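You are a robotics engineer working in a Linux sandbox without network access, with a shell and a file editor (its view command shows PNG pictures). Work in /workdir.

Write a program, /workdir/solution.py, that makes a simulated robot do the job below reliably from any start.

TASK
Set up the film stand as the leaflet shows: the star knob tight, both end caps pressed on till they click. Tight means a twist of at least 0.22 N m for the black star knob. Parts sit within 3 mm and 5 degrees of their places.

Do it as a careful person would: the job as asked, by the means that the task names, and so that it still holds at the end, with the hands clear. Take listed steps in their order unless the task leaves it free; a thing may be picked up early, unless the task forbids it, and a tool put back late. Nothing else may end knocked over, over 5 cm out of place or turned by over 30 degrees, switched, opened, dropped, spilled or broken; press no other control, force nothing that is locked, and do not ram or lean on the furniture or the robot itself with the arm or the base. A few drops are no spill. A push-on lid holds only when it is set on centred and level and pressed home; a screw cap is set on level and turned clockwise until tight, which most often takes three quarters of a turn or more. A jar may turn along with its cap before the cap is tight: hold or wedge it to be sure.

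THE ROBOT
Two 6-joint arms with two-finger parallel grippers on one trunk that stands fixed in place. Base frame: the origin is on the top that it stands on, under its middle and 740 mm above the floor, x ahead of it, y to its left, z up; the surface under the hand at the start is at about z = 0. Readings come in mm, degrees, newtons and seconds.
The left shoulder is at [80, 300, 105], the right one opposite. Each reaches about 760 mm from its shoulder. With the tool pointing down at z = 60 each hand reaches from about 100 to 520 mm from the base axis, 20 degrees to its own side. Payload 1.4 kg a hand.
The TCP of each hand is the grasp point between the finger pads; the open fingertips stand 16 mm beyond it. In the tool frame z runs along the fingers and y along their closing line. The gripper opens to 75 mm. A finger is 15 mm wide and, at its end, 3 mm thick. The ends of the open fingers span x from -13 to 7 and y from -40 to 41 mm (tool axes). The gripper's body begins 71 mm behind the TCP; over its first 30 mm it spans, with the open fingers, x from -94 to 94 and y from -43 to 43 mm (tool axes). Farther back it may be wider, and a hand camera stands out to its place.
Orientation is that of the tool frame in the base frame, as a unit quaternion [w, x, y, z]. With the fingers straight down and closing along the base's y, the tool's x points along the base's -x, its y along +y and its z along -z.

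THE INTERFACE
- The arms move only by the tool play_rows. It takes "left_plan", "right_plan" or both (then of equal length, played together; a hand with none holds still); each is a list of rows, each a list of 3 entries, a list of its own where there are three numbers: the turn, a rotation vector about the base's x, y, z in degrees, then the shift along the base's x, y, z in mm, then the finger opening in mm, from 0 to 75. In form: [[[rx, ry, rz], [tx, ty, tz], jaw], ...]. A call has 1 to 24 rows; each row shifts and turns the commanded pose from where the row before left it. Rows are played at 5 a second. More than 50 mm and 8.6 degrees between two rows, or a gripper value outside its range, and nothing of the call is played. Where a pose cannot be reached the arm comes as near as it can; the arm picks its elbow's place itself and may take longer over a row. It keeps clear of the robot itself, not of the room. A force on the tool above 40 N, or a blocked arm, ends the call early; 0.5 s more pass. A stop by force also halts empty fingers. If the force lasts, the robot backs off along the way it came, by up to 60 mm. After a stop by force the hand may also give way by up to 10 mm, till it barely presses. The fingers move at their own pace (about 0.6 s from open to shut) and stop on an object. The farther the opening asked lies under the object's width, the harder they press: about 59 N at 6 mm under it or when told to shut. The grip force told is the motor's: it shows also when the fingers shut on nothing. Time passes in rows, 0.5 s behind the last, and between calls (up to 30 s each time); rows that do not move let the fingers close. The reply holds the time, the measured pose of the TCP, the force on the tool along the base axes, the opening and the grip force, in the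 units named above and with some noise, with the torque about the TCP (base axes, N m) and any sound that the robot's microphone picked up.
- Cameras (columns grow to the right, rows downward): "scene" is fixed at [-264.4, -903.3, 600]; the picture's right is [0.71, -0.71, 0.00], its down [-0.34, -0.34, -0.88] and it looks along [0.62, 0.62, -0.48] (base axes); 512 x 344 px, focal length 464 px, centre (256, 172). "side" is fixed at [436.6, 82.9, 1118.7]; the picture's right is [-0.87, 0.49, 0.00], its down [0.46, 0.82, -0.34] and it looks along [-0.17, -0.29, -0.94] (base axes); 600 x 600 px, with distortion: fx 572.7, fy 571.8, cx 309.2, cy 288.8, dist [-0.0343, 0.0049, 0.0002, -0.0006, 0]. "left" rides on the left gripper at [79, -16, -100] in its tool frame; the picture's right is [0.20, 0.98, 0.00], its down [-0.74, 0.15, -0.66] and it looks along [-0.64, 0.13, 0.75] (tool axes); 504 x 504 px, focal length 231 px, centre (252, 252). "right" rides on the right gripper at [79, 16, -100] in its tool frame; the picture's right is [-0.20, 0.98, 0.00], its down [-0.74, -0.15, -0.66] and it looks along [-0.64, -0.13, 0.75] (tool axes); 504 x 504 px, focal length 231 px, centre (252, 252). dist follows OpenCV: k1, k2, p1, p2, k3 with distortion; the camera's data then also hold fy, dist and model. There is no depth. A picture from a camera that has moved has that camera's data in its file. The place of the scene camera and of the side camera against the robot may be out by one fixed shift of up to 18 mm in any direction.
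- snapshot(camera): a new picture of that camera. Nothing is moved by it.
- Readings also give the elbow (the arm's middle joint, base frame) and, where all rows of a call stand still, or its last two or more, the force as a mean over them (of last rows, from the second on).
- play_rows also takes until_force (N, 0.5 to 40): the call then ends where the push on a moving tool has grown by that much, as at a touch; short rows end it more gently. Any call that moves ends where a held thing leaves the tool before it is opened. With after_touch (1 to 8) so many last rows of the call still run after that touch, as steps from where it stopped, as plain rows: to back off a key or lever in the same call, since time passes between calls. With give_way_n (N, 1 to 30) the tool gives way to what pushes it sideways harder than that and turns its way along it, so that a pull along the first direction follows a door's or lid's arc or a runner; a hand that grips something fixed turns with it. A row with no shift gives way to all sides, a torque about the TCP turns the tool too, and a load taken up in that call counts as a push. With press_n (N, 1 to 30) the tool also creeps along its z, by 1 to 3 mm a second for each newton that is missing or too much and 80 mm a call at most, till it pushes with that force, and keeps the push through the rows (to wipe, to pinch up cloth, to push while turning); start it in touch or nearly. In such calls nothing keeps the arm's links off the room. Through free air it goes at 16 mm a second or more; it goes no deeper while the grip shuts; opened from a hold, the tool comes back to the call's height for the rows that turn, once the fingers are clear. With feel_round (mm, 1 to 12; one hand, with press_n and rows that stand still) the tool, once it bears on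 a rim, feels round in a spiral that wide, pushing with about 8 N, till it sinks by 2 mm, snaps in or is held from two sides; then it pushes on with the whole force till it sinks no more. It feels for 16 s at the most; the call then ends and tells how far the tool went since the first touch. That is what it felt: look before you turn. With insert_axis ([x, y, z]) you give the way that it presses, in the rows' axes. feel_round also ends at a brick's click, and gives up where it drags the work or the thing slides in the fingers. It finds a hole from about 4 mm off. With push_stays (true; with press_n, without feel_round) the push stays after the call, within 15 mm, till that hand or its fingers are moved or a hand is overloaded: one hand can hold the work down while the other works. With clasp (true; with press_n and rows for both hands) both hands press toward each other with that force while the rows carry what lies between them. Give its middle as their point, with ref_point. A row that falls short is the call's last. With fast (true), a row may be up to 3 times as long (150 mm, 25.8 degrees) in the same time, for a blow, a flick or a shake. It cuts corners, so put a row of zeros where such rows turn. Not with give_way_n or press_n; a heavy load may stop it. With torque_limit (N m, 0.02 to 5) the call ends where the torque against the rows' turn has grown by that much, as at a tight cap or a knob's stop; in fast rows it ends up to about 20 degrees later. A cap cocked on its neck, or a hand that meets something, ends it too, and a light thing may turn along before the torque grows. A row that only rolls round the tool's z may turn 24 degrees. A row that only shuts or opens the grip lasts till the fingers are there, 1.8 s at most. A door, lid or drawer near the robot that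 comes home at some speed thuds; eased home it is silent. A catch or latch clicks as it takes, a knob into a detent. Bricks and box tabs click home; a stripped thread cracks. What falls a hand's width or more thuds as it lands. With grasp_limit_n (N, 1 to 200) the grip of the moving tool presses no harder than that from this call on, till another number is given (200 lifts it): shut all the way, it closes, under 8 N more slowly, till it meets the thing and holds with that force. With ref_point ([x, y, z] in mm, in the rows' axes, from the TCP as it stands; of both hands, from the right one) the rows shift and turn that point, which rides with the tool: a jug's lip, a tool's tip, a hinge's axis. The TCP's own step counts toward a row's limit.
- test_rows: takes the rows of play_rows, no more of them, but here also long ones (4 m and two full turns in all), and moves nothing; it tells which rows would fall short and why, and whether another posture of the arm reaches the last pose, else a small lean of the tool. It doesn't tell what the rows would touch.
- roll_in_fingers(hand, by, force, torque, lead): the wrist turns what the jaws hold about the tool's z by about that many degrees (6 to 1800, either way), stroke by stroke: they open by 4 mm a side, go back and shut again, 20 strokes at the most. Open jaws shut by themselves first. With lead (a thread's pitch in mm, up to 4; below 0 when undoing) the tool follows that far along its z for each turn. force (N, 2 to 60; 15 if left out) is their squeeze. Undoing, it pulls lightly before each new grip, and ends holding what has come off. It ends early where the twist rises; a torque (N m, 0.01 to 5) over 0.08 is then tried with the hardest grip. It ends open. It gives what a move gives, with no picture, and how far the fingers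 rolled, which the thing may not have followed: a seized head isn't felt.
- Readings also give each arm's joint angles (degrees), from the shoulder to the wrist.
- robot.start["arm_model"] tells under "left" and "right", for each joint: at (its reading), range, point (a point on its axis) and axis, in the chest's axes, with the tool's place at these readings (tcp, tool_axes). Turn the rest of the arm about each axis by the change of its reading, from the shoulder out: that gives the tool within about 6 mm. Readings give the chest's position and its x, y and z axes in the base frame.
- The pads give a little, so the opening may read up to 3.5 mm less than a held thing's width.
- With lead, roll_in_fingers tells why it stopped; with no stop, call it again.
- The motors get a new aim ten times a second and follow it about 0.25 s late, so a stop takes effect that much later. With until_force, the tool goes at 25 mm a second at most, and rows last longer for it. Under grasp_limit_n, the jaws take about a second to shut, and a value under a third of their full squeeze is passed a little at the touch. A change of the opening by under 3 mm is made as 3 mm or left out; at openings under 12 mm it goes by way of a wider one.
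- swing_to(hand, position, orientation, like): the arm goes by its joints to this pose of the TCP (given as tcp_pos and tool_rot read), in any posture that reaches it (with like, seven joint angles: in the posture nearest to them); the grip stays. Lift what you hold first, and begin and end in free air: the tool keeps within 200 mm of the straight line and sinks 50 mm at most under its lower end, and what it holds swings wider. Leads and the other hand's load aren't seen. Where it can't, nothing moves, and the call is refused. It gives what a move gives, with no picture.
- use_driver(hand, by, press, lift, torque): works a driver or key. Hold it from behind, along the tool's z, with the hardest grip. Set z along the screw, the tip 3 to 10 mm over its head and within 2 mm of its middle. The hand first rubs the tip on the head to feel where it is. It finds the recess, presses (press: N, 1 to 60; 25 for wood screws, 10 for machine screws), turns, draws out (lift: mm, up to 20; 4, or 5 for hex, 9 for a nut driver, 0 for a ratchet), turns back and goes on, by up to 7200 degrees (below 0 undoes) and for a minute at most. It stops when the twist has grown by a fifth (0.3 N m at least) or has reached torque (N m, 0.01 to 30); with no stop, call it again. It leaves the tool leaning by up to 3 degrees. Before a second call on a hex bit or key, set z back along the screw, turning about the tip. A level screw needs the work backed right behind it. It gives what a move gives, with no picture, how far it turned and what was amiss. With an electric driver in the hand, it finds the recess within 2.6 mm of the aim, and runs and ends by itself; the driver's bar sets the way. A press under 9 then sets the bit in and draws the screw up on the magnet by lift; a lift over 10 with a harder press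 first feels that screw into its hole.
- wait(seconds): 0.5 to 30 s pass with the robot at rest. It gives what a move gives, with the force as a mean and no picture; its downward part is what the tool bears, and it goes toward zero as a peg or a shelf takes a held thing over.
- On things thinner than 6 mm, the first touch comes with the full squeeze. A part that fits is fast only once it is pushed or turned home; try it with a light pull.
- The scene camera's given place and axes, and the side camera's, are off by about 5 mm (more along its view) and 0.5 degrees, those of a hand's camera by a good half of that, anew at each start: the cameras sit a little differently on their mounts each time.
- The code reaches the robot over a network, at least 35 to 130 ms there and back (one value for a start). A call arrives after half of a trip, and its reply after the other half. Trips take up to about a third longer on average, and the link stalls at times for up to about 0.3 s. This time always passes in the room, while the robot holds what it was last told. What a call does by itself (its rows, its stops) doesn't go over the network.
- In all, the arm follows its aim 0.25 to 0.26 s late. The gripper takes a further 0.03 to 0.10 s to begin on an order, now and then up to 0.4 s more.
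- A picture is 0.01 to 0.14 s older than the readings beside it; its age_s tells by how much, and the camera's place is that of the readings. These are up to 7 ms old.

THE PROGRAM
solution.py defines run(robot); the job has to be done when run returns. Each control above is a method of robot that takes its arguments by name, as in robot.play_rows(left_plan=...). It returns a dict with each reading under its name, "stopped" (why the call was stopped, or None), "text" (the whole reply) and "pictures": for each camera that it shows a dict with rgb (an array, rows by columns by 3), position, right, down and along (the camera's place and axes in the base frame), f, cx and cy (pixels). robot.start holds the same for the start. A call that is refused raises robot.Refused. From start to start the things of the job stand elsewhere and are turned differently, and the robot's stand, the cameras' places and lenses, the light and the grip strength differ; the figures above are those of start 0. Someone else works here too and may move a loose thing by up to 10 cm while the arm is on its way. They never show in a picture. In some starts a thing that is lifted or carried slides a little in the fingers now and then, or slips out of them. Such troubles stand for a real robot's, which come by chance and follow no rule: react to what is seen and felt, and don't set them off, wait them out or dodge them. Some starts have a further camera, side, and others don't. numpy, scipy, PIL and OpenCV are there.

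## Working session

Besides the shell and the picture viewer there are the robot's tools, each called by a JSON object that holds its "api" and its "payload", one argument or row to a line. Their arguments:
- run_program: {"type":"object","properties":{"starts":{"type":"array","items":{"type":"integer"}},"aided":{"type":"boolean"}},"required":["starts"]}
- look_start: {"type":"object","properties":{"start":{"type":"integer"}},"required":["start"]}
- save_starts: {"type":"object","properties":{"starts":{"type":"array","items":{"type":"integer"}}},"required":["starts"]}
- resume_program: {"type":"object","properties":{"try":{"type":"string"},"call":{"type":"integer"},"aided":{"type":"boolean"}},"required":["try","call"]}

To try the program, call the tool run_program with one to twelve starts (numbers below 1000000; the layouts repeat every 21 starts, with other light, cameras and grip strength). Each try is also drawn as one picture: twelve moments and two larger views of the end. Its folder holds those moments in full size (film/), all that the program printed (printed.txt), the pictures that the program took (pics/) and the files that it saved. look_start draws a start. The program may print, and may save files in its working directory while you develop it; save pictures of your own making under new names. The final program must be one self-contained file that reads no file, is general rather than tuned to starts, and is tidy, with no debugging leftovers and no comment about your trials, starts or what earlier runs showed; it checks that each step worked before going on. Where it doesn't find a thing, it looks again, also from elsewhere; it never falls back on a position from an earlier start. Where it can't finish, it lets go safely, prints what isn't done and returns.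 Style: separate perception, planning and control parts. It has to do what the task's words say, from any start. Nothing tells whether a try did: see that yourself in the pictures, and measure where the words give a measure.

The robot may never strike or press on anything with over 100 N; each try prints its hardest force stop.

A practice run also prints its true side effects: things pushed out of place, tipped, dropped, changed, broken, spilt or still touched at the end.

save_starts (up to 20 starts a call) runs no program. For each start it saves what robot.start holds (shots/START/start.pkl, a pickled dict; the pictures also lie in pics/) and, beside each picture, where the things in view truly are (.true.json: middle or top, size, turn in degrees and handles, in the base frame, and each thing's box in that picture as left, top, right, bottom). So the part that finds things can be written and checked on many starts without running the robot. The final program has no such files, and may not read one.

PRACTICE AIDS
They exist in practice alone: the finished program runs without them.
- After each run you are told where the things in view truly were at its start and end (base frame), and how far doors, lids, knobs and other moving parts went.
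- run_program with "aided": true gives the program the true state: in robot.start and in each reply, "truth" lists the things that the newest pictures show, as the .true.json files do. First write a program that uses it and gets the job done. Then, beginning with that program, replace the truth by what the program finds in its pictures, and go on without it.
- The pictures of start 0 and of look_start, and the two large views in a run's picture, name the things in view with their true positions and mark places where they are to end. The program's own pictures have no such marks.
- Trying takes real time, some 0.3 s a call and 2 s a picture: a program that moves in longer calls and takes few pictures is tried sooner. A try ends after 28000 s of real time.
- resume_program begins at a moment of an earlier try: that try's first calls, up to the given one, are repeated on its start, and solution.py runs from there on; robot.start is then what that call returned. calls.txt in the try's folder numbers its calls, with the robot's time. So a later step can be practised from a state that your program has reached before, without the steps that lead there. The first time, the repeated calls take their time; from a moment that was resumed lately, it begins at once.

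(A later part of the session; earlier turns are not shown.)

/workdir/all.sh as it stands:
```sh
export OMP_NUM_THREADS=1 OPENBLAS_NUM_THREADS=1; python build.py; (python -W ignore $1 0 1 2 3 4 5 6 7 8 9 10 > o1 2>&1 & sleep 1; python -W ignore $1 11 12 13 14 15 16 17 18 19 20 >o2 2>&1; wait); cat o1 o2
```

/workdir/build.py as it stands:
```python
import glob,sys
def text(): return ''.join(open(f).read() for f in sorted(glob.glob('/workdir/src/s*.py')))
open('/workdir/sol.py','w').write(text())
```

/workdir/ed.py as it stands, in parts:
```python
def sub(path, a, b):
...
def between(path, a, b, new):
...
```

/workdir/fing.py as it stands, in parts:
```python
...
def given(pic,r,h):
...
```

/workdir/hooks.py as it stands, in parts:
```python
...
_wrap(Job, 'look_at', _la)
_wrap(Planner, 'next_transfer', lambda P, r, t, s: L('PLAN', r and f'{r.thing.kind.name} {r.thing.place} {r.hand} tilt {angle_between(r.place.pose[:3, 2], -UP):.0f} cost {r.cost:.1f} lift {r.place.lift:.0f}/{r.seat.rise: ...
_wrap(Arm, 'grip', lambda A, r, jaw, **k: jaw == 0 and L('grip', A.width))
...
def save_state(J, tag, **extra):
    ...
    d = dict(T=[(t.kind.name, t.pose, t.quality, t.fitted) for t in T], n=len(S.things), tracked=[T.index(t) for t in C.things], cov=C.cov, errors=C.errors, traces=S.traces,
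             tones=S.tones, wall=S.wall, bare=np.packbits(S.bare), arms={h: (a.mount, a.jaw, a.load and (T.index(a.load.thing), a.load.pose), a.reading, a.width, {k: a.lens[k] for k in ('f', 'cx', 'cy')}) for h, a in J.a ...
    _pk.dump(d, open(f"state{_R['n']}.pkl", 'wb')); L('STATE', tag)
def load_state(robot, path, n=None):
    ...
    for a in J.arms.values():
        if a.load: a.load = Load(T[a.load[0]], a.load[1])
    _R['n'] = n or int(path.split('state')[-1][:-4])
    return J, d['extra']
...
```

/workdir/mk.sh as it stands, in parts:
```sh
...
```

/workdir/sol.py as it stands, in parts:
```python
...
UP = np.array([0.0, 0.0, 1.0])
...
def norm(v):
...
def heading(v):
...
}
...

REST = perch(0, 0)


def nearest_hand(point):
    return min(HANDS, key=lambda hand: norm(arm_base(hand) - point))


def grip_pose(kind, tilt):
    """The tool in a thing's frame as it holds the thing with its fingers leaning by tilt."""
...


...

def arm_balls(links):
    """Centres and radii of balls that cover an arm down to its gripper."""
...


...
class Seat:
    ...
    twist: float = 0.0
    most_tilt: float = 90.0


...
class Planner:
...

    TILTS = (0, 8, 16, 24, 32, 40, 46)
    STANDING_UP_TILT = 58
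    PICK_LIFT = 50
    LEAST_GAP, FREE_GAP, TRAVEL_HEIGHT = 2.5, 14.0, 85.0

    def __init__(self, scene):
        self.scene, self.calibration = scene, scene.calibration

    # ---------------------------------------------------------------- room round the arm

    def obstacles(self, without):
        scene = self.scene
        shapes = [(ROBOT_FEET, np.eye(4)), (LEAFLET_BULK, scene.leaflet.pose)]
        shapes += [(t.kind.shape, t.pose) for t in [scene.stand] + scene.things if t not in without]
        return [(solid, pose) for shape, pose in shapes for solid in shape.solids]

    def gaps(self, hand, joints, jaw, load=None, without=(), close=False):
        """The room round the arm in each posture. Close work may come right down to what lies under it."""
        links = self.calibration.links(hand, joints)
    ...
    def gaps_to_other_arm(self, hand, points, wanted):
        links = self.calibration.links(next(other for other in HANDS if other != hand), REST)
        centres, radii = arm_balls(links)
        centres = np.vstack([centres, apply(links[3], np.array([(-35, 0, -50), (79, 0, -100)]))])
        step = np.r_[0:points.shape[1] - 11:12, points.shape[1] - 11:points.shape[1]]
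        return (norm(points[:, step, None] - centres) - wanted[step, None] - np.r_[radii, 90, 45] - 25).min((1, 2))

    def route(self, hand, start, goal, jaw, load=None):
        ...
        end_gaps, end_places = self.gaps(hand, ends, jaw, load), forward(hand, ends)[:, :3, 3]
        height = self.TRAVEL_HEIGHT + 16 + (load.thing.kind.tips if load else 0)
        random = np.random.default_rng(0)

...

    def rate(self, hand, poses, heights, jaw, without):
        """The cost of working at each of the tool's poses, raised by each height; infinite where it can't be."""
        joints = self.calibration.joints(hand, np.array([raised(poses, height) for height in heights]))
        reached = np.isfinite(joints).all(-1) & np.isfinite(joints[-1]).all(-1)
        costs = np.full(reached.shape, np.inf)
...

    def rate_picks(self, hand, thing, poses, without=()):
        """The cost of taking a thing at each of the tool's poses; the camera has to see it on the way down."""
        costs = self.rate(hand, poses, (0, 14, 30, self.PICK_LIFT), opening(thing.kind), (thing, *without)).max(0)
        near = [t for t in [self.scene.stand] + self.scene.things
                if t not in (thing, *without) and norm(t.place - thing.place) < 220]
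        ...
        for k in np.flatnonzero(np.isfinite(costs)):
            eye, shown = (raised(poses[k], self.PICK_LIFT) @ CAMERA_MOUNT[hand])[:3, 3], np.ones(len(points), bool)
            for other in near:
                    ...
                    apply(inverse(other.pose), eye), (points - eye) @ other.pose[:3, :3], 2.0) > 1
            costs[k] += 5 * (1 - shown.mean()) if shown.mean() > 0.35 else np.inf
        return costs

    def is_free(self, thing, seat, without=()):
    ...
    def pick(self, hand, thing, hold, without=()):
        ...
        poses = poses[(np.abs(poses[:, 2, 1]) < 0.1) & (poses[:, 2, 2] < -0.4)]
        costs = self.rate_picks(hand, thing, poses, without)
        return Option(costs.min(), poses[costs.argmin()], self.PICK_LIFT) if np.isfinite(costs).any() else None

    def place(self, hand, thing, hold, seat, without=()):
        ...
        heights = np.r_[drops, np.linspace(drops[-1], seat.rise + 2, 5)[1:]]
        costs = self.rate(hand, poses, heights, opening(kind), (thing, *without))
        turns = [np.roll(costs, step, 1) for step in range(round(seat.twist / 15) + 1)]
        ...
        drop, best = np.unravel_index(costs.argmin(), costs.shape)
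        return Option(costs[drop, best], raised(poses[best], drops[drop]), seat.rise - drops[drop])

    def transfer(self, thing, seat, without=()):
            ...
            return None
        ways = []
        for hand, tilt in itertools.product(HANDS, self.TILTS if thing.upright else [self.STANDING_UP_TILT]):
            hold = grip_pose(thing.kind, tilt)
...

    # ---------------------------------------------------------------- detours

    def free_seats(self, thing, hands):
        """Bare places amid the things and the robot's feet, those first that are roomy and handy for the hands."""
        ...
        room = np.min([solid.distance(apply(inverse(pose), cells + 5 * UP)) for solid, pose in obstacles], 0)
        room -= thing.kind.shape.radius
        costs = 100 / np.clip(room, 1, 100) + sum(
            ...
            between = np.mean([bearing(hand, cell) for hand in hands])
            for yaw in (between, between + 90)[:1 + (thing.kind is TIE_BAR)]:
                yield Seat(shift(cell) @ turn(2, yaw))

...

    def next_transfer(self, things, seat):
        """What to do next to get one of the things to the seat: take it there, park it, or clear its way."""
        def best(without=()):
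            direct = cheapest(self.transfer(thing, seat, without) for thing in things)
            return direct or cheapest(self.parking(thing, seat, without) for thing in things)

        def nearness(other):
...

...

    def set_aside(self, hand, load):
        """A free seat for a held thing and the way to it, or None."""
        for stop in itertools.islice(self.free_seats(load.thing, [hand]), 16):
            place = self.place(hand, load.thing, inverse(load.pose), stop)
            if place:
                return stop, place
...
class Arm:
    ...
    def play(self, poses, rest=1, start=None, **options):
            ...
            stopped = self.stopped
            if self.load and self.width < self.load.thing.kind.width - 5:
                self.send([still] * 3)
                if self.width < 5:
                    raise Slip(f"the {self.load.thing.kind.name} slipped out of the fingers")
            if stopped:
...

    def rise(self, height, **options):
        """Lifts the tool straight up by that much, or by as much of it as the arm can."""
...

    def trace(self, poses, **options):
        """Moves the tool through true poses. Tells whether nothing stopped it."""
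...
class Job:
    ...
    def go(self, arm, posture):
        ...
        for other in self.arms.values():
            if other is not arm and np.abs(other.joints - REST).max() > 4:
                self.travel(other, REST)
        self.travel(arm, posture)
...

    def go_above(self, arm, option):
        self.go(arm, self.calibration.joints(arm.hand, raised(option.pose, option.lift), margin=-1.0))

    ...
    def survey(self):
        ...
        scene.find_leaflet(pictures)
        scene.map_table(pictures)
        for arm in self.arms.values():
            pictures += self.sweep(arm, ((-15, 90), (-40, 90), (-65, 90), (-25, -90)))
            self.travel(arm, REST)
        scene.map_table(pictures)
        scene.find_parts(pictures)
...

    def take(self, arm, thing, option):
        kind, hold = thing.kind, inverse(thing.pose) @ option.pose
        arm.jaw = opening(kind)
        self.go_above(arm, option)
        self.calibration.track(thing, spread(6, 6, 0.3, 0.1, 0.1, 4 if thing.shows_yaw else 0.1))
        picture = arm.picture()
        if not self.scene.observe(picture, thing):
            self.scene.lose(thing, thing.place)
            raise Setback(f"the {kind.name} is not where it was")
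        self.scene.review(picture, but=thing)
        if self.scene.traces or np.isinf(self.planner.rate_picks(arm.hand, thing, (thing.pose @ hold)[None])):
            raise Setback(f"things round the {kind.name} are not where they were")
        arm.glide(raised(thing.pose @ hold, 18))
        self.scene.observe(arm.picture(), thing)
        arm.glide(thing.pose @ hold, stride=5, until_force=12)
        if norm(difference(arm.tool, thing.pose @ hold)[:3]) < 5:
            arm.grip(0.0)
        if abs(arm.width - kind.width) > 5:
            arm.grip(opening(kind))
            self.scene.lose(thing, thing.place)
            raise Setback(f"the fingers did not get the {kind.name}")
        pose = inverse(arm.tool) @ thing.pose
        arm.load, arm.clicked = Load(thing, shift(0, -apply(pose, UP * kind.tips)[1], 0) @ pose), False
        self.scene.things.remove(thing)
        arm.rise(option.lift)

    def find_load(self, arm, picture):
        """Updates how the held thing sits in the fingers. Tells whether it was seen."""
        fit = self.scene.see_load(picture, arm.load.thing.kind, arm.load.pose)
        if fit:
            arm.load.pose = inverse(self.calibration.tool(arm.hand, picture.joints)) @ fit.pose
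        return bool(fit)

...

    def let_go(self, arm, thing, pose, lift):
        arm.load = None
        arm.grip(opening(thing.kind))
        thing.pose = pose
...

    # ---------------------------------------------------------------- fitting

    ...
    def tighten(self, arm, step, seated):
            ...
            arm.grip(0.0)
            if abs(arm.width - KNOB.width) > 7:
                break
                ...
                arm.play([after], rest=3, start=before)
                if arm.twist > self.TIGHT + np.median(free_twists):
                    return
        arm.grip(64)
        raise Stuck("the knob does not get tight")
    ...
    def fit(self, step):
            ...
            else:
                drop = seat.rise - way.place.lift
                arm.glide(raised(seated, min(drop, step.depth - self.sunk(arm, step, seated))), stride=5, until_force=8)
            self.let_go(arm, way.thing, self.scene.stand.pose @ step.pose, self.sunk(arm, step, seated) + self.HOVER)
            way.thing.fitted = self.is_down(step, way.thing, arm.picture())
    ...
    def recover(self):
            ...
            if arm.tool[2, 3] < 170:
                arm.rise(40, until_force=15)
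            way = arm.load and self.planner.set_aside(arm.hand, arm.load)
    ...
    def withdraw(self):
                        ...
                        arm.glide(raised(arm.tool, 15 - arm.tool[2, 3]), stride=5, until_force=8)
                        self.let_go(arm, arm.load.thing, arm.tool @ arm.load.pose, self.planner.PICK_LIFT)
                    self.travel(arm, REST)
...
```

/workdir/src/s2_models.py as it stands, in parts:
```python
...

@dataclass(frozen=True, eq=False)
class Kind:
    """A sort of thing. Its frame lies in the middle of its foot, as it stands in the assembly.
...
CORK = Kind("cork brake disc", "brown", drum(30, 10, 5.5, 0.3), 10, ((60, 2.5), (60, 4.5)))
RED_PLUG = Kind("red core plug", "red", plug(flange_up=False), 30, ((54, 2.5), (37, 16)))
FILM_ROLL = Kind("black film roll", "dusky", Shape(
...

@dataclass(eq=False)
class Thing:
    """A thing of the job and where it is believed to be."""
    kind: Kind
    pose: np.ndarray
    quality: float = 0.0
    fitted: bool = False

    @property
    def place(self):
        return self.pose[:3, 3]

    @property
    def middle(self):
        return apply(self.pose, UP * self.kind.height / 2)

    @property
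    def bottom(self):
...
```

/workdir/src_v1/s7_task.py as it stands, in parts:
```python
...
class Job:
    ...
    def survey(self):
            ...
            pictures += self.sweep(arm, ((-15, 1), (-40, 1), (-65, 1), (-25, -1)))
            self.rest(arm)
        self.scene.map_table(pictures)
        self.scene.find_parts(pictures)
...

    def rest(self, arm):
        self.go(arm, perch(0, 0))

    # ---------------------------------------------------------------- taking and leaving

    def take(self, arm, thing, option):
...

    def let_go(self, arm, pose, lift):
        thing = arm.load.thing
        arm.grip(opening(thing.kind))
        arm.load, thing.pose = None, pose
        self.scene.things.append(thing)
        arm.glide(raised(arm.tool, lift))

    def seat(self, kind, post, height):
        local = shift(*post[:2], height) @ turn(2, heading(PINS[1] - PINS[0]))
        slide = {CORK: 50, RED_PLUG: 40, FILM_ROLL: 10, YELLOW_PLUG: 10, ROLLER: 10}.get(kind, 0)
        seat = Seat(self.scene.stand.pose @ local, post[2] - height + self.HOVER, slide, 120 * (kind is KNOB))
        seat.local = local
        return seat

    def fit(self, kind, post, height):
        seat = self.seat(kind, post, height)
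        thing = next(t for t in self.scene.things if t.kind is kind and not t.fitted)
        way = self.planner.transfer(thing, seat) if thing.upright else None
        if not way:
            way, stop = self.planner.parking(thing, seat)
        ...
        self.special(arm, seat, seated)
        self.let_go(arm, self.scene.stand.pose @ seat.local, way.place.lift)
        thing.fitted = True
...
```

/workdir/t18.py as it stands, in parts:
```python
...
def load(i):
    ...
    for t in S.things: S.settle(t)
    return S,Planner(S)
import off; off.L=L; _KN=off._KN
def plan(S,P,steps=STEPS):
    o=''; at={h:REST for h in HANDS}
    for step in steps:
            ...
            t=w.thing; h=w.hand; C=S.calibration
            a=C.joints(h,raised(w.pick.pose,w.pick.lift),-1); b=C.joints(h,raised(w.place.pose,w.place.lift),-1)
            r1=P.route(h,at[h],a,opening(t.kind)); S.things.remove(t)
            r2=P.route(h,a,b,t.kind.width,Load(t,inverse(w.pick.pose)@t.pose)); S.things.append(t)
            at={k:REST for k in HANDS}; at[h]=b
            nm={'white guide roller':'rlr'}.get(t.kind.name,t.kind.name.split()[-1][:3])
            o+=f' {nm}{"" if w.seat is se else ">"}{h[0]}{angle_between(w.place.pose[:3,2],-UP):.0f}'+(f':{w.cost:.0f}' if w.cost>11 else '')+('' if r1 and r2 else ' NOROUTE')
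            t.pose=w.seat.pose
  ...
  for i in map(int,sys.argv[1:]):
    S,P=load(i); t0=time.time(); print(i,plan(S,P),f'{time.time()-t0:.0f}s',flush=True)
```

```bash
cd /workdir && python - <<'EOF'
from ed import *
sub('2','((54, 2.5), (37, 16))','((54, 2.5), (36, 20))')
between('5','REST = perch(0, 0)','def nearest_hand','')
between('5','def grip_pose','def arm_balls','''def grip_pose(tips, tilt):
    """The tool in a thing's frame as it holds the thing with its fingertips at a height, leaning by tilt."""
    pose = tool_pose(np.zeros(3), 0, tilt)
    on_axis, *corners = apply(pose, np.array([(1 + tilt / 15, 0, 16), (-4.4, 0, 16), (6, 0, 16)]))
    return shift(-on_axis[0], 0, tips - min(corner[2] for corner in corners)) @ pose


def holds(thing, seat):
    """Groups of grips for taking a thing to a seat, the handier ones first; each grip with its cost."""
    usual, high = (tips for _, tips in thing.kind.grips)
    if thing.upright:
        groups = [(usual, (0, 8, 16, 24, 32, 40)), (high, (8, 24, 40, 43, 46, 49, 52, 55))]
    elif seat.pose[2, 2] > 0.9:
        groups = [(high, (55, 61, 67))]
    else:
        groups = [(thing.kind.height / 2, (90, 105, 120))]
    return [[(grip_pose(tips, tilt), ((tilt - 8) / 14) ** 2) for tilt in tilts if tilt <= seat.most_tilt]
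            for tips, tilts in groups]


''')
between('5','''@dataclass(eq=False)
class Load''','''@dataclass
class Seat''','''@dataclass(eq=False)
class Load:
    """A thing in a hand, its pose in the tool's frame and how wide it is between the fingers."""
    thing: Thing
    pose: np.ndarray
    width: float


@dataclass
class Option:
    """A pose of the tool at which it takes or leaves a thing, reached in a straight line from `away`."""
    cost: float
    pose: np.ndarray
    away: np.ndarray


''')
sub('5','most_tilt: float = 90.0','most_tilt: float = 180.0')
between('5','    TILTS = (','    # ------------','''    PICK_LIFT = 50
    LEAST_GAP, FREE_GAP, TRAVEL_HEIGHT = 2.5, 14.0, 85.0

    def __init__(self, scene):
        self.scene, self.calibration = scene, scene.calibration
        self.rests = {hand: perch(0, 0) for hand in HANDS}
        self.failed_picks = []

    def choose_rests(self):
        """An idle arm turns as far outward as the wall and the leaflet let it."""
        for hand, outward in HANDS.items():
            postures = np.array([perch(outward * yaw, 0) for yaw in range(0, 61, 10)])
            free = np.logical_and.accumulate(self.gaps(hand, postures, 75) > 20)
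            self.rests[hand] = postures[max(0, free.sum() - 1)]

''')
sub('5','''        links = self.calibration.links(next(other for other in HANDS if other != hand), REST)
''','''        other = next(other for other in HANDS if other != hand)
        links = self.calibration.links(other, self.rests[other])
''')
sub('5','''        centres = np.vstack([centres, apply''','''        centres = np.vstack([centres[1:], apply''')
sub('5','np.r_[radii, 90, 45]','np.r_[radii[1:], 90, 45]')
sub('5','(load.thing.kind.tips if load else 0)','(load.thing.kind.grips[0][1] if load else 0)')
between('5','    def rate(self','        reached =','''    def rate(self, hand, poses, shifts, jaw, without):
        """The cost of working at each of the tool's poses after each shift; infinite where it can't be."""
        joints = self.calibration.joints(hand, np.array([shift(step) @ poses for step in shifts]))
''')
between('5','    def rate_picks','        near = [','''    def rate_picks(self, hand, thing, poses, away, without=()):
        """The cost of taking a thing at each of the tool's poses; the camera has to see it on the way down."""
        costs = self.rate(hand, poses, np.outer((0, 0.28, 0.6, 1), away), thing.kind.opening, (thing, *without)).max(0)
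''')
sub('5','(raised(poses[k], self.PICK_LIFT) @ CAMERA_MOUNT[hand])[:3, 3]','(poses[k] @ CAMERA_MOUNT[hand])[:3, 3] + away')
sub('5','''> 0.35 else np.inf
''','''> 0.35 else np.inf
            costs[k] += 8 * sum(norm(difference(poses[k], pose)) < 20 for pose in self.failed_picks)
''')
between('5','        costs = self.rate_picks(hand, thing, poses, without)','    def place(','''        for back in (0, 45):
            away = UP * self.PICK_LIFT - direction(bearing(hand, thing.place)) * back
            costs = self.rate_picks(hand, thing, poses, away, without)
            if np.isfinite(costs).any():
                return Option(costs.min() + back / 10, poses[costs.argmin()], away)
        return None

''')
sub('5','self.rate(hand, poses, heights, opening(kind), (thing, *without))','self.rate(hand, poses, np.outer(heights, UP), kind.opening, (thing, *without))')
sub('5','''raised(poses[best], drops[drop]), seat.rise - drops[drop])''','''raised(poses[best], drops[drop]), UP * (seat.rise - drops[drop]))''')
between('5','        ways = []\n        for hand, tilt in','    # ---------------------------------------------------------------- detours','''        for group in holds(thing, seat):
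            ways = []
            for hand, (hold, cost) in itertools.product(HANDS, group):
                pick = self.pick(hand, thing, hold, without)
                place = pick and self.place(hand, thing, hold, seat, without)
                if place:
                    ways.append(Transfer(pick.cost + place.cost + cost, hand, thing, seat, pick, place))
            if ways:
                return cheapest(ways)
        return None

''')
between('5','    def free_seats','        scene = self.scene','''    def free_seats(self, thing, hands, lying=False):
        """Bare places amid the things and the robot's feet, those first that are roomy and handy for the hands."""
''')
sub('5','room -= thing.kind.shape.radius','room -= thing.kind.height / 2 if lying else thing.kind.shape.radius')
between('5','            for yaw in (between,','    def next_transfer','''            for yaw in (between + 90, between)[:1 + (thing.kind is TIE_BAR)]:
                yield Seat(shift(cell) @ turn(2, yaw) @ thing.kind.rests[lying])

    def parking(self, thing, seat=None, without=()):
        """A transfer to a free place on the table, from which the thing can go on to its seat if one is given."""
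        hands = [nearest_hand(thing.place), nearest_hand((seat or thing).pose[:3, 3])]
        ways = []
        for stop in itertools.islice(self.free_seats(thing, hands), 12):
            second = seat and self.transfer(Thing(thing.kind, stop.pose), seat, (thing, *without))
            first = (second or not seat) and self.transfer(thing, stop, without)
            if first:
                ways.append(replace(first, cost=first.cost + (second.cost if second else 0)))
            if len(ways) == 3:
                break
        return cheapest(ways)

    def relaying(self, thing, without=()):
        """A transfer of a lying thing to where it lies handy for being stood up."""
        for stop in itertools.islice(self.free_seats(thing, [nearest_hand(thing.place)], lying=True), 6):
            way = self.transfer(thing, stop, without)
            if way and self.parking(Thing(thing.kind, stop.pose), None, (thing, *without)):
                return way
        return None

''')
sub('5','''            return direct or cheapest(self.parking(thing, seat, without) for thing in things)
''','''            return (direct or cheapest(self.parking(thing, seat, without) for thing in things)
                    or cheapest(self.relaying(thing, without) for thing in things if not thing.upright))
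''')
between('5','    def set_aside','            place = self.place(hand, load.thing','''    def set_aside(self, hand, load):
        """A free seat for a held thing and the way to it, or None."""
        seats = [self.free_seats(load.thing, [hand], lying) for lying in range(len(load.thing.kind.rests))]
        for stop in itertools.chain(*(itertools.islice(some, 16) for some in seats)):
''')
# ---- control
sub('6','self.width < self.load.thing.kind.width - 5','self.width < self.load.width - 4')
sub('6','''                if self.width < 5:
                    raise''','''                self.load.width = self.width
                if self.width < 5:
                    raise''')
# ---- task
sub('7','np.abs(other.joints - REST).max() > 4:\n                self.travel(other, REST)','np.abs(other.joints - self.planner.rests[other.hand]).max() > 4:\n                self.rest(other)')
sub('7','''    def go_above(self, arm, option):
        self.go(arm, self.calibration.joints(arm.hand, raised(option.pose, option.lift), margin=-1.0))''','''    def rest(self, arm):
        self.travel(arm, self.planner.rests[arm.hand])

    def go_above(self, arm, option):
        self.go(arm, self.calibration.joints(arm.hand, shift(option.away) @ option.pose, margin=-1.0))''')
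sub('7','''        scene.map_table(pictures)
        for arm in self.arms.values():
''','''        scene.map_table(pictures)
        self.planner.choose_rests()
        for arm in self.arms.values():
''')
sub('7','''            self.travel(arm, REST)
        scene.map''','''            self.rest(arm)
        scene.map''')
sub('7','self.travel(arm, REST)','self.rest(arm)')
between('7','    def take(self','    def find_load','''    def take(self, arm, thing, option):
        """Looks at a thing from above and again from close by, grips it and lifts it."""
        kind, hold = thing.kind, inverse(thing.pose) @ option.pose
        self.planner.failed_picks.append(option.pose)
        arm.jaw = kind.opening
        self.go_above(arm, option)
        self.calibration.track(thing, spread(6, 6, 0.3, 0.1, 0.1, 4 if thing.shows_yaw else 0.1))
        picture = arm.picture()
        if not self.scene.observe(picture, thing):
            self.scene.lose(thing, thing.place)
            raise Setback(f"the {kind.name} is not where it was")
        self.scene.review(picture, but=thing)
        cost = self.planner.rate_picks(arm.hand, thing, (thing.pose @ hold)[None], option.away)
        if self.scene.traces or np.isinf(cost):
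            raise Setback(f"the {kind.name} can't be taken as planned")
        arm.glide(shift(0.36 * option.away) @ thing.pose @ hold)
        self.scene.observe(arm.picture(), thing)
        arm.glide(thing.pose @ hold, stride=5, until_force=12)
        if norm(difference(arm.tool, thing.pose @ hold)[:3]) < 5:
            arm.grip(0.0)
        if all(abs(arm.width - width) > 6 for width, _ in kind.grips):
            arm.grip(kind.opening)
            self.scene.lose(thing, thing.place)
            raise Setback(f"the fingers did not get the {kind.name}")
        pose = inverse(arm.tool) @ thing.pose
        arm.load = Load(thing, shift(0, -apply(pose, UP * hold[2, 3])[1], 0) @ pose, arm.width)
        arm.clicked = False
        self.scene.things.remove(thing)
        self.planner.failed_picks.clear()
        arm.leave(option.away)

''')
between('7','    def let_go(','    # ---------------------------------------------------------------- fitting','''    def let_go(self, arm, pose, lift):
        thing, arm.load = arm.load.thing, None
        arm.grip(thing.kind.opening)
        thing.pose = pose
        self.scene.things.append(thing)
        arm.leave(UP * lift)

    def set_down(self, arm, seat, option):
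        """Puts the held thing on the table."""
        thing = arm.load.thing
        self.go_above(arm, option)
        self.find_load(arm, arm.picture())
        goal = self.tool_for(arm, seat.pose)
        arm.glide(raised(goal, 10), rest=0)
        arm.glide(raised(goal, -2), stride=4, until_force=8)
        self.let_go(arm, arm.tool @ arm.load.pose, self.planner.PICK_LIFT)
        self.scene.settle(thing)

''')
sub('7','''        arm.load = None
        for stroke''','''        load, arm.load = arm.load, None
        for stroke''')
sub('7','''np.median(free_twists):
                    return''','''np.median(free_twists):
                    arm.load = load
                    return''')
sub('7','abs(arm.width - KNOB.width) > 7','abs(arm.width - load.width) > 8')
sub('7','seat.rise - way.place.lift','seat.rise - way.place.away[2]')
sub('7','self.let_go(arm, way.thing, self.scene','self.let_go(arm, self.scene')
sub('7','self.let_go(arm, arm.load.thing, arm.tool','self.let_go(arm, arm.tool')
sub('7','arm.rise(40, until_force=15)','arm.leave(UP * 40, until_force=15)')
between('6','    def rise(','    def trace(','''    def leave(self, away, **options):
        """Shifts the tool by a vector, or by as much of it as the arm can."""
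        poses = [shift(share * away) @ self.tool for share in np.linspace(1, 0.05, 20)]
        pose = next(filter(self.reaches, poses), None)
        if pose is not None:
            self.glide(pose, **options)

''')
sub('h',"lift {r.place.lift:.0f}/{r.seat.rise:.0f}","lift {r.place.away[2]:.0f}/{r.seat.rise:.0f} back {norm(r.pick.away[:2]):.0f}")
sub('h',"a.load.pose), a.reading","a.load.pose, a.load.width), a.reading")
sub('h',"Load(T[a.load[0]], a.load[1])","Load(T[a.load[0]], a.load[1], a.width)")
sub('h',"    _R['n'] = n or","    J.planner.choose_rests()\n    _R['n'] = n or")
EOF
grep -n "REST\|opening(\|\.lift\|\.rise(\|kind\.width\|kind\.tips" src/*.py hooks.py
python - <<'EOF'
s=open('/workdir/t18.py').read()
s=s.replace("return S,Planner(S)","P=Planner(S); P.choose_rests(); return S,P").replace("at={h:REST for h in HANDS}","at=dict(P.rests)").replace("at={k:REST for k in HANDS}","at=dict(P.rests)")
s=s.replace("raised(w.pick.pose,w.pick.lift)","shift(w.pick.away)@w.pick.pose").replace("raised(w.place.pose,w.place.lift)","shift(w.place.away)@w.place.pose").replace("opening(t.kind)","t.kind.opening").replace("t.kind.width,Load(t,inverse(w.pick.pose)@t.pose)","t.kind.grips[0][0],Load(t,inverse(w.pick.pose)@t.pose,0)")
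s=s.replace("+('' if r1 and r2 else ' NOROUTE')","+('b' if w.pick.away[0] else '')+('' if r1 and r2 else f' NOROUTE{int(not r1)}{int(not r2)}')").replace("print(i,plan","print(i,[int(r[0]) for r in P.rests.values()],plan")
open('/workdir/t18.py','w').write(s)
EOF
bash mk.sh; timeout 570 bash all.sh t18.py
```

```text
src/s2_models.py:120:    def opening(self):
src/s4_scene.py:371:        patches = ndimage.label(ndimage.binary_opening(self.bare, iterations=2))[0]
0 [60, -60]  disr8 plur32 rolr16 plur8 rinr32 knor16 rlrr8 rlrr8 barr8 capr8 capr8 13s
1 [60, -60]  disl8 plul16 roll16 plul8 rinl24 knol8 rlrl8 rlrr24 barl8 capl8 cap>r0 capl8 21s
2 [60, -60]  rlr>l8 disl8 plul8 rol>l40 roll16 plul8 rinl16 kno>r8 knol8 rlrl8 rlrl8 barl0 capl16 cap>r40 capl8 29s
3 [60, -60]  disr8 plur8 rolr24 plur8 rinr8 knor32 rlrr8 rlr>r40 rlrr16 barr8 capr8 capr8 17s
4 [60, -60]  disl16 plul16 roll16 plul24 rinl32 knol24 rlrl16 rlrl16 barl8 capl8 capr16 14s
5 [60, -60]  rlr>l8 disl16 plul16 roll32:15b plul24 rinl16 knol16 rlrl8 rlrl16 barl8 capl8 capl8 15s
6 [60, -60]  disr16 plur8 rolr8 plur8 rinr24 knor8 rlrr8 rlrr16 barr8 capr8 capr0 11s
7 [60, -60]  dis>r40:18 NOROUTE10 disl16 plul16 roll8 plul8 rinl8 knol16 rlrl8 rlrl8 barl0 capl8 capl8 31s
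8 [60, -60]  disl8 plul24 roll8 plul16 rin>l49:14 rinl8 kno>r16 knol8 rlrl8 rlrl16 barl8 capl8 capl8 21s
9 [60, -60]  disl8 plul16 roll8 plu>l40 plul8 rinl8 knol8 rlrl8 rlrl8 barr32:14b NOROUTE11 capl8 capr16 20s
10 [60, -60]  disr8 plur8 rolr8 plur8 rinr16 knor16 rlrr32b FAIL(white guide roller) barr8 capr8 capr8 61s
11 [60, -60]  disl8 plul8 roll8 plul8 rinl8 knol32 rlrl8 rlrl8 barl8 capl16 capl32 13s
12 [60, -60]  disl8 plul8 roll16 plul16 rinl8 kno>r0 knol8 rlrl8 rlrl16 barl8 capl8 capl8 16s
13 [60, -60]  disl8 plul8 roll16 plul8 rinl16 knol8 rlrl32 rlr>l55:19 rlrl16 barl32b capl8 capl16 17s
14 [60, -60]  disr24 plur32 rolr16 plur8 rinr8 knor8 rlrr8 rlrr8 none capr8 capr8 13s
15 [60, -60]  disl8 plul16 roll24 plul16 rinl32b knol32 rlrl8 rlrl8 barl8 capl16 capl8 13s
16 [60, -60]  disl16 plul32:13b roll16 plul16 rinl16 knol32b rlrl8 rlrl8 barl8 capl8 capl8 14s
17 [60, -60]  rlr>r8 disr8 plur0 rolr8 plur8 rinr8 knor32 rlrr8 rlrr16 barr0 capr8 cap>r40:15b capr8 22s
18 [60, -60]  disl8 plul8 roll8 plul8 rinl8 knol32 rlrl8 rlrl24 barl8 capl8 capl8 12s
19 [60, -60]  rlr>l8 disl8 FAIL(red core plug) roll16 plu>l40:14b plul16 rinl16 knol24 rlrl8 rlrl16 barr32 capl8 capl8 54s
20 [60, -60]  disr8 plur8 rolr24 plur8 rinr16 knor16 rlrr16 rlrr16 barr8 capr8 capr8 13s
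```

```bash
cd /workdir && sed -i 's/self.gaps(hand, postures, 75) > 20)\n            self.rests/XX/; s/np.logical_and.accumulate(self.gaps(hand, postures, 75) > 20)/np.logical_and.accumulate(self.gaps(hand, postures, 75) > 50)/' src/s5_planning.py && python build.py && cat > t25.py <<'EOF'
from t18 import *
def why(P,hand,pose,jaw,without=()):
    S=P.scene; q=S.calibration.joints(hand,pose,margin=-50)
    if not np.isfinite(q).all(): return 'short'
    links=S.calibration.links(hand,q[None]); local,wanted=hand_points(hand,round(jaw)); c,r=arm_balls(links)
    pts=np.concatenate([apply(links[3],local),c[:,4:]],1); w=np.r_[wanted,r[4:]+5]
    out={'table':(pts[0,:,2]-w).min(),'other':P.gaps_to_other_arm(hand,pts,w)[0],'own':(norm(pts[:,:len(local),None]-c[:,None,:4])-r[:4]).min()-5,'feet':(ROBOT_FEET.distance(pts[0])-w).min(),'leaf':(LEAFLET_BULK.distance(apply(inverse(S.leaflet.pose),pts[0]))-w).min()}
    for t in [S.stand]+S.things:
        if t not in without: out[t.kind.name.split()[-1]]=min(out.get(t.kind.name.split()[-1],99),(t.kind.shape.distance(apply(inverse(t.pose),pts[0]))-w).min())
    return q.round().astype(int).tolist(),{k:round(float(v)) for k,v in out.items() if v<12}
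if __name__=='__main__':
    S,P=load(19); t=next(t for t in S.things if t.kind is RED_PLUG); print(S.calibration.errors['left'].round(1))
    for tilt in (49,52,55,58): print(tilt,why(P,'left',t.pose@turn(2,0)@grip_pose(20,tilt),71,[t]), heading(t.pose[:,0]))
    for i,k in ((7,CORK),(9,TIE_BAR)):
        S,P=load(i); t=next(t for t in S.things if t.kind is k)
        if i==9: S.things=[x for x in S.things if x.kind in (TIE_BAR,CAP,HOLDER)]
        print(i,t.place,heading(t.pose[:,0]))
        for h in HANDS:
          for tilt in (0,8,24,40):
            o=P.pick(h,t,grip_pose(2.5,tilt))
            if o: print(h,tilt,round(o.cost,1),o.away.round(),[why(P,h,shift(o.away*s)@o.pose,k.opening,[t]) for s in (0,1,2,3)])
        for yaw in range(0,360,30): print(yaw,why(P,'left',shift(t.place)@turn(2,yaw if i==7 else heading(t.pose[:,0])+180*(yaw>0))@grip_pose(2.5,0),k.opening,[t])) if i==7 or yaw<60 else 0
EOF
python -W ignore t25.py
```

```text
[-0.2 -0.4 -0.3  1.2  0.5 -2.   0.3 -0.7  3.  -0.7 -1.4 -0.1 -0.  -0.   0.2]
49 short 120.9504046445318
52 short 120.9504046445318
55 short 120.9504046445318
58 short 120.9504046445318
7 [153.82 244.77   0.  ] 150.17438796707495
0 ([-21, -26, 149, 55, -1, 23], {'table': 2, 'own': -9, 'feet': 5})
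30 ([-13, -30, 151, 57, -1, 45], {'table': 3, 'own': -21, 'feet': 8})
60 ([-6, -36, 154, 61, -1, 68], {'table': 3, 'own': -30, 'feet': -3})
90 ([-4, -44, 156, 66, -1, 96], {'table': 3, 'own': -39, 'feet': -19})
120 ([-11, -51, 158, 72, -1, 133], {'table': 2, 'own': -45, 'feet': -49})
150 short
180 ([-51, -51, 158, 72, -1, -127], {'table': 3, 'own': -47, 'feet': -48})
210 ([-57, -43, 156, 66, -1, -91], {'table': 3, 'own': -39, 'feet': -17})
240 ([-55, -36, 154, 60, -1, -64], {'table': 2, 'own': -30, 'feet': -4})
270 ([-48, -30, 151, 57, -1, -40], {'table': 2, 'own': -19, 'feet': 9})
300 ([-40, -26, 149, 55, -1, -19], {'table': 2, 'own': -40, 'feet': -32})
330 ([-30, -25, 149, 55, -1, 2], {'table': 3, 'own': -46, 'feet': -35})
9 [ 29.76 143.44   0.  ] -134.8700672745998
0 ([-106, -11, 140, 52, 0, -29], {'table': 3, 'own': -6, 'feet': -14})
30 ([-87, -31, 152, 60, 0, 131], {'table': 3, 'own': -17, 'feet': 7})
```

```bash
cd /workdir && wc -l src/*.py && ls
```

```text
  171 src/s1_geometry.py
  283 src/s2_models.py
  236 src/s3_vision.py
  373 src/s4_scene.py
  348 src/s5_planning.py
  135 src/s6_control.py
  393 src/s7_task.py
 1939 total
__pycache__
all.sh
build.py
cal1.pkl
cal1.py
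cal2.py
cal3.py
crop.py
dev.py
ed.py
fing.py
hooks.py
kin.py
lg.sh
mk.sh
mont.py
o1
o2
off.py
ov.py
pics
platepos.py
pv.py
rect.py
runs
shots
sol.py
solution.py
src
src_v1
start0
t1.py
t10.py
t11.py
t12.py
t13.py
t14.py
t15.py
t16.py
t17.py
t18.py
t19.py
t2.py
t20.py
t21.py
t22.py
t23.py
t24.py
t25.py
t3.py
t4.py
t5.py
t6.py
t7.py
t8.out
t8.py
t9.py
truth.py
view
x1.py
x2.py
xlib.py
```

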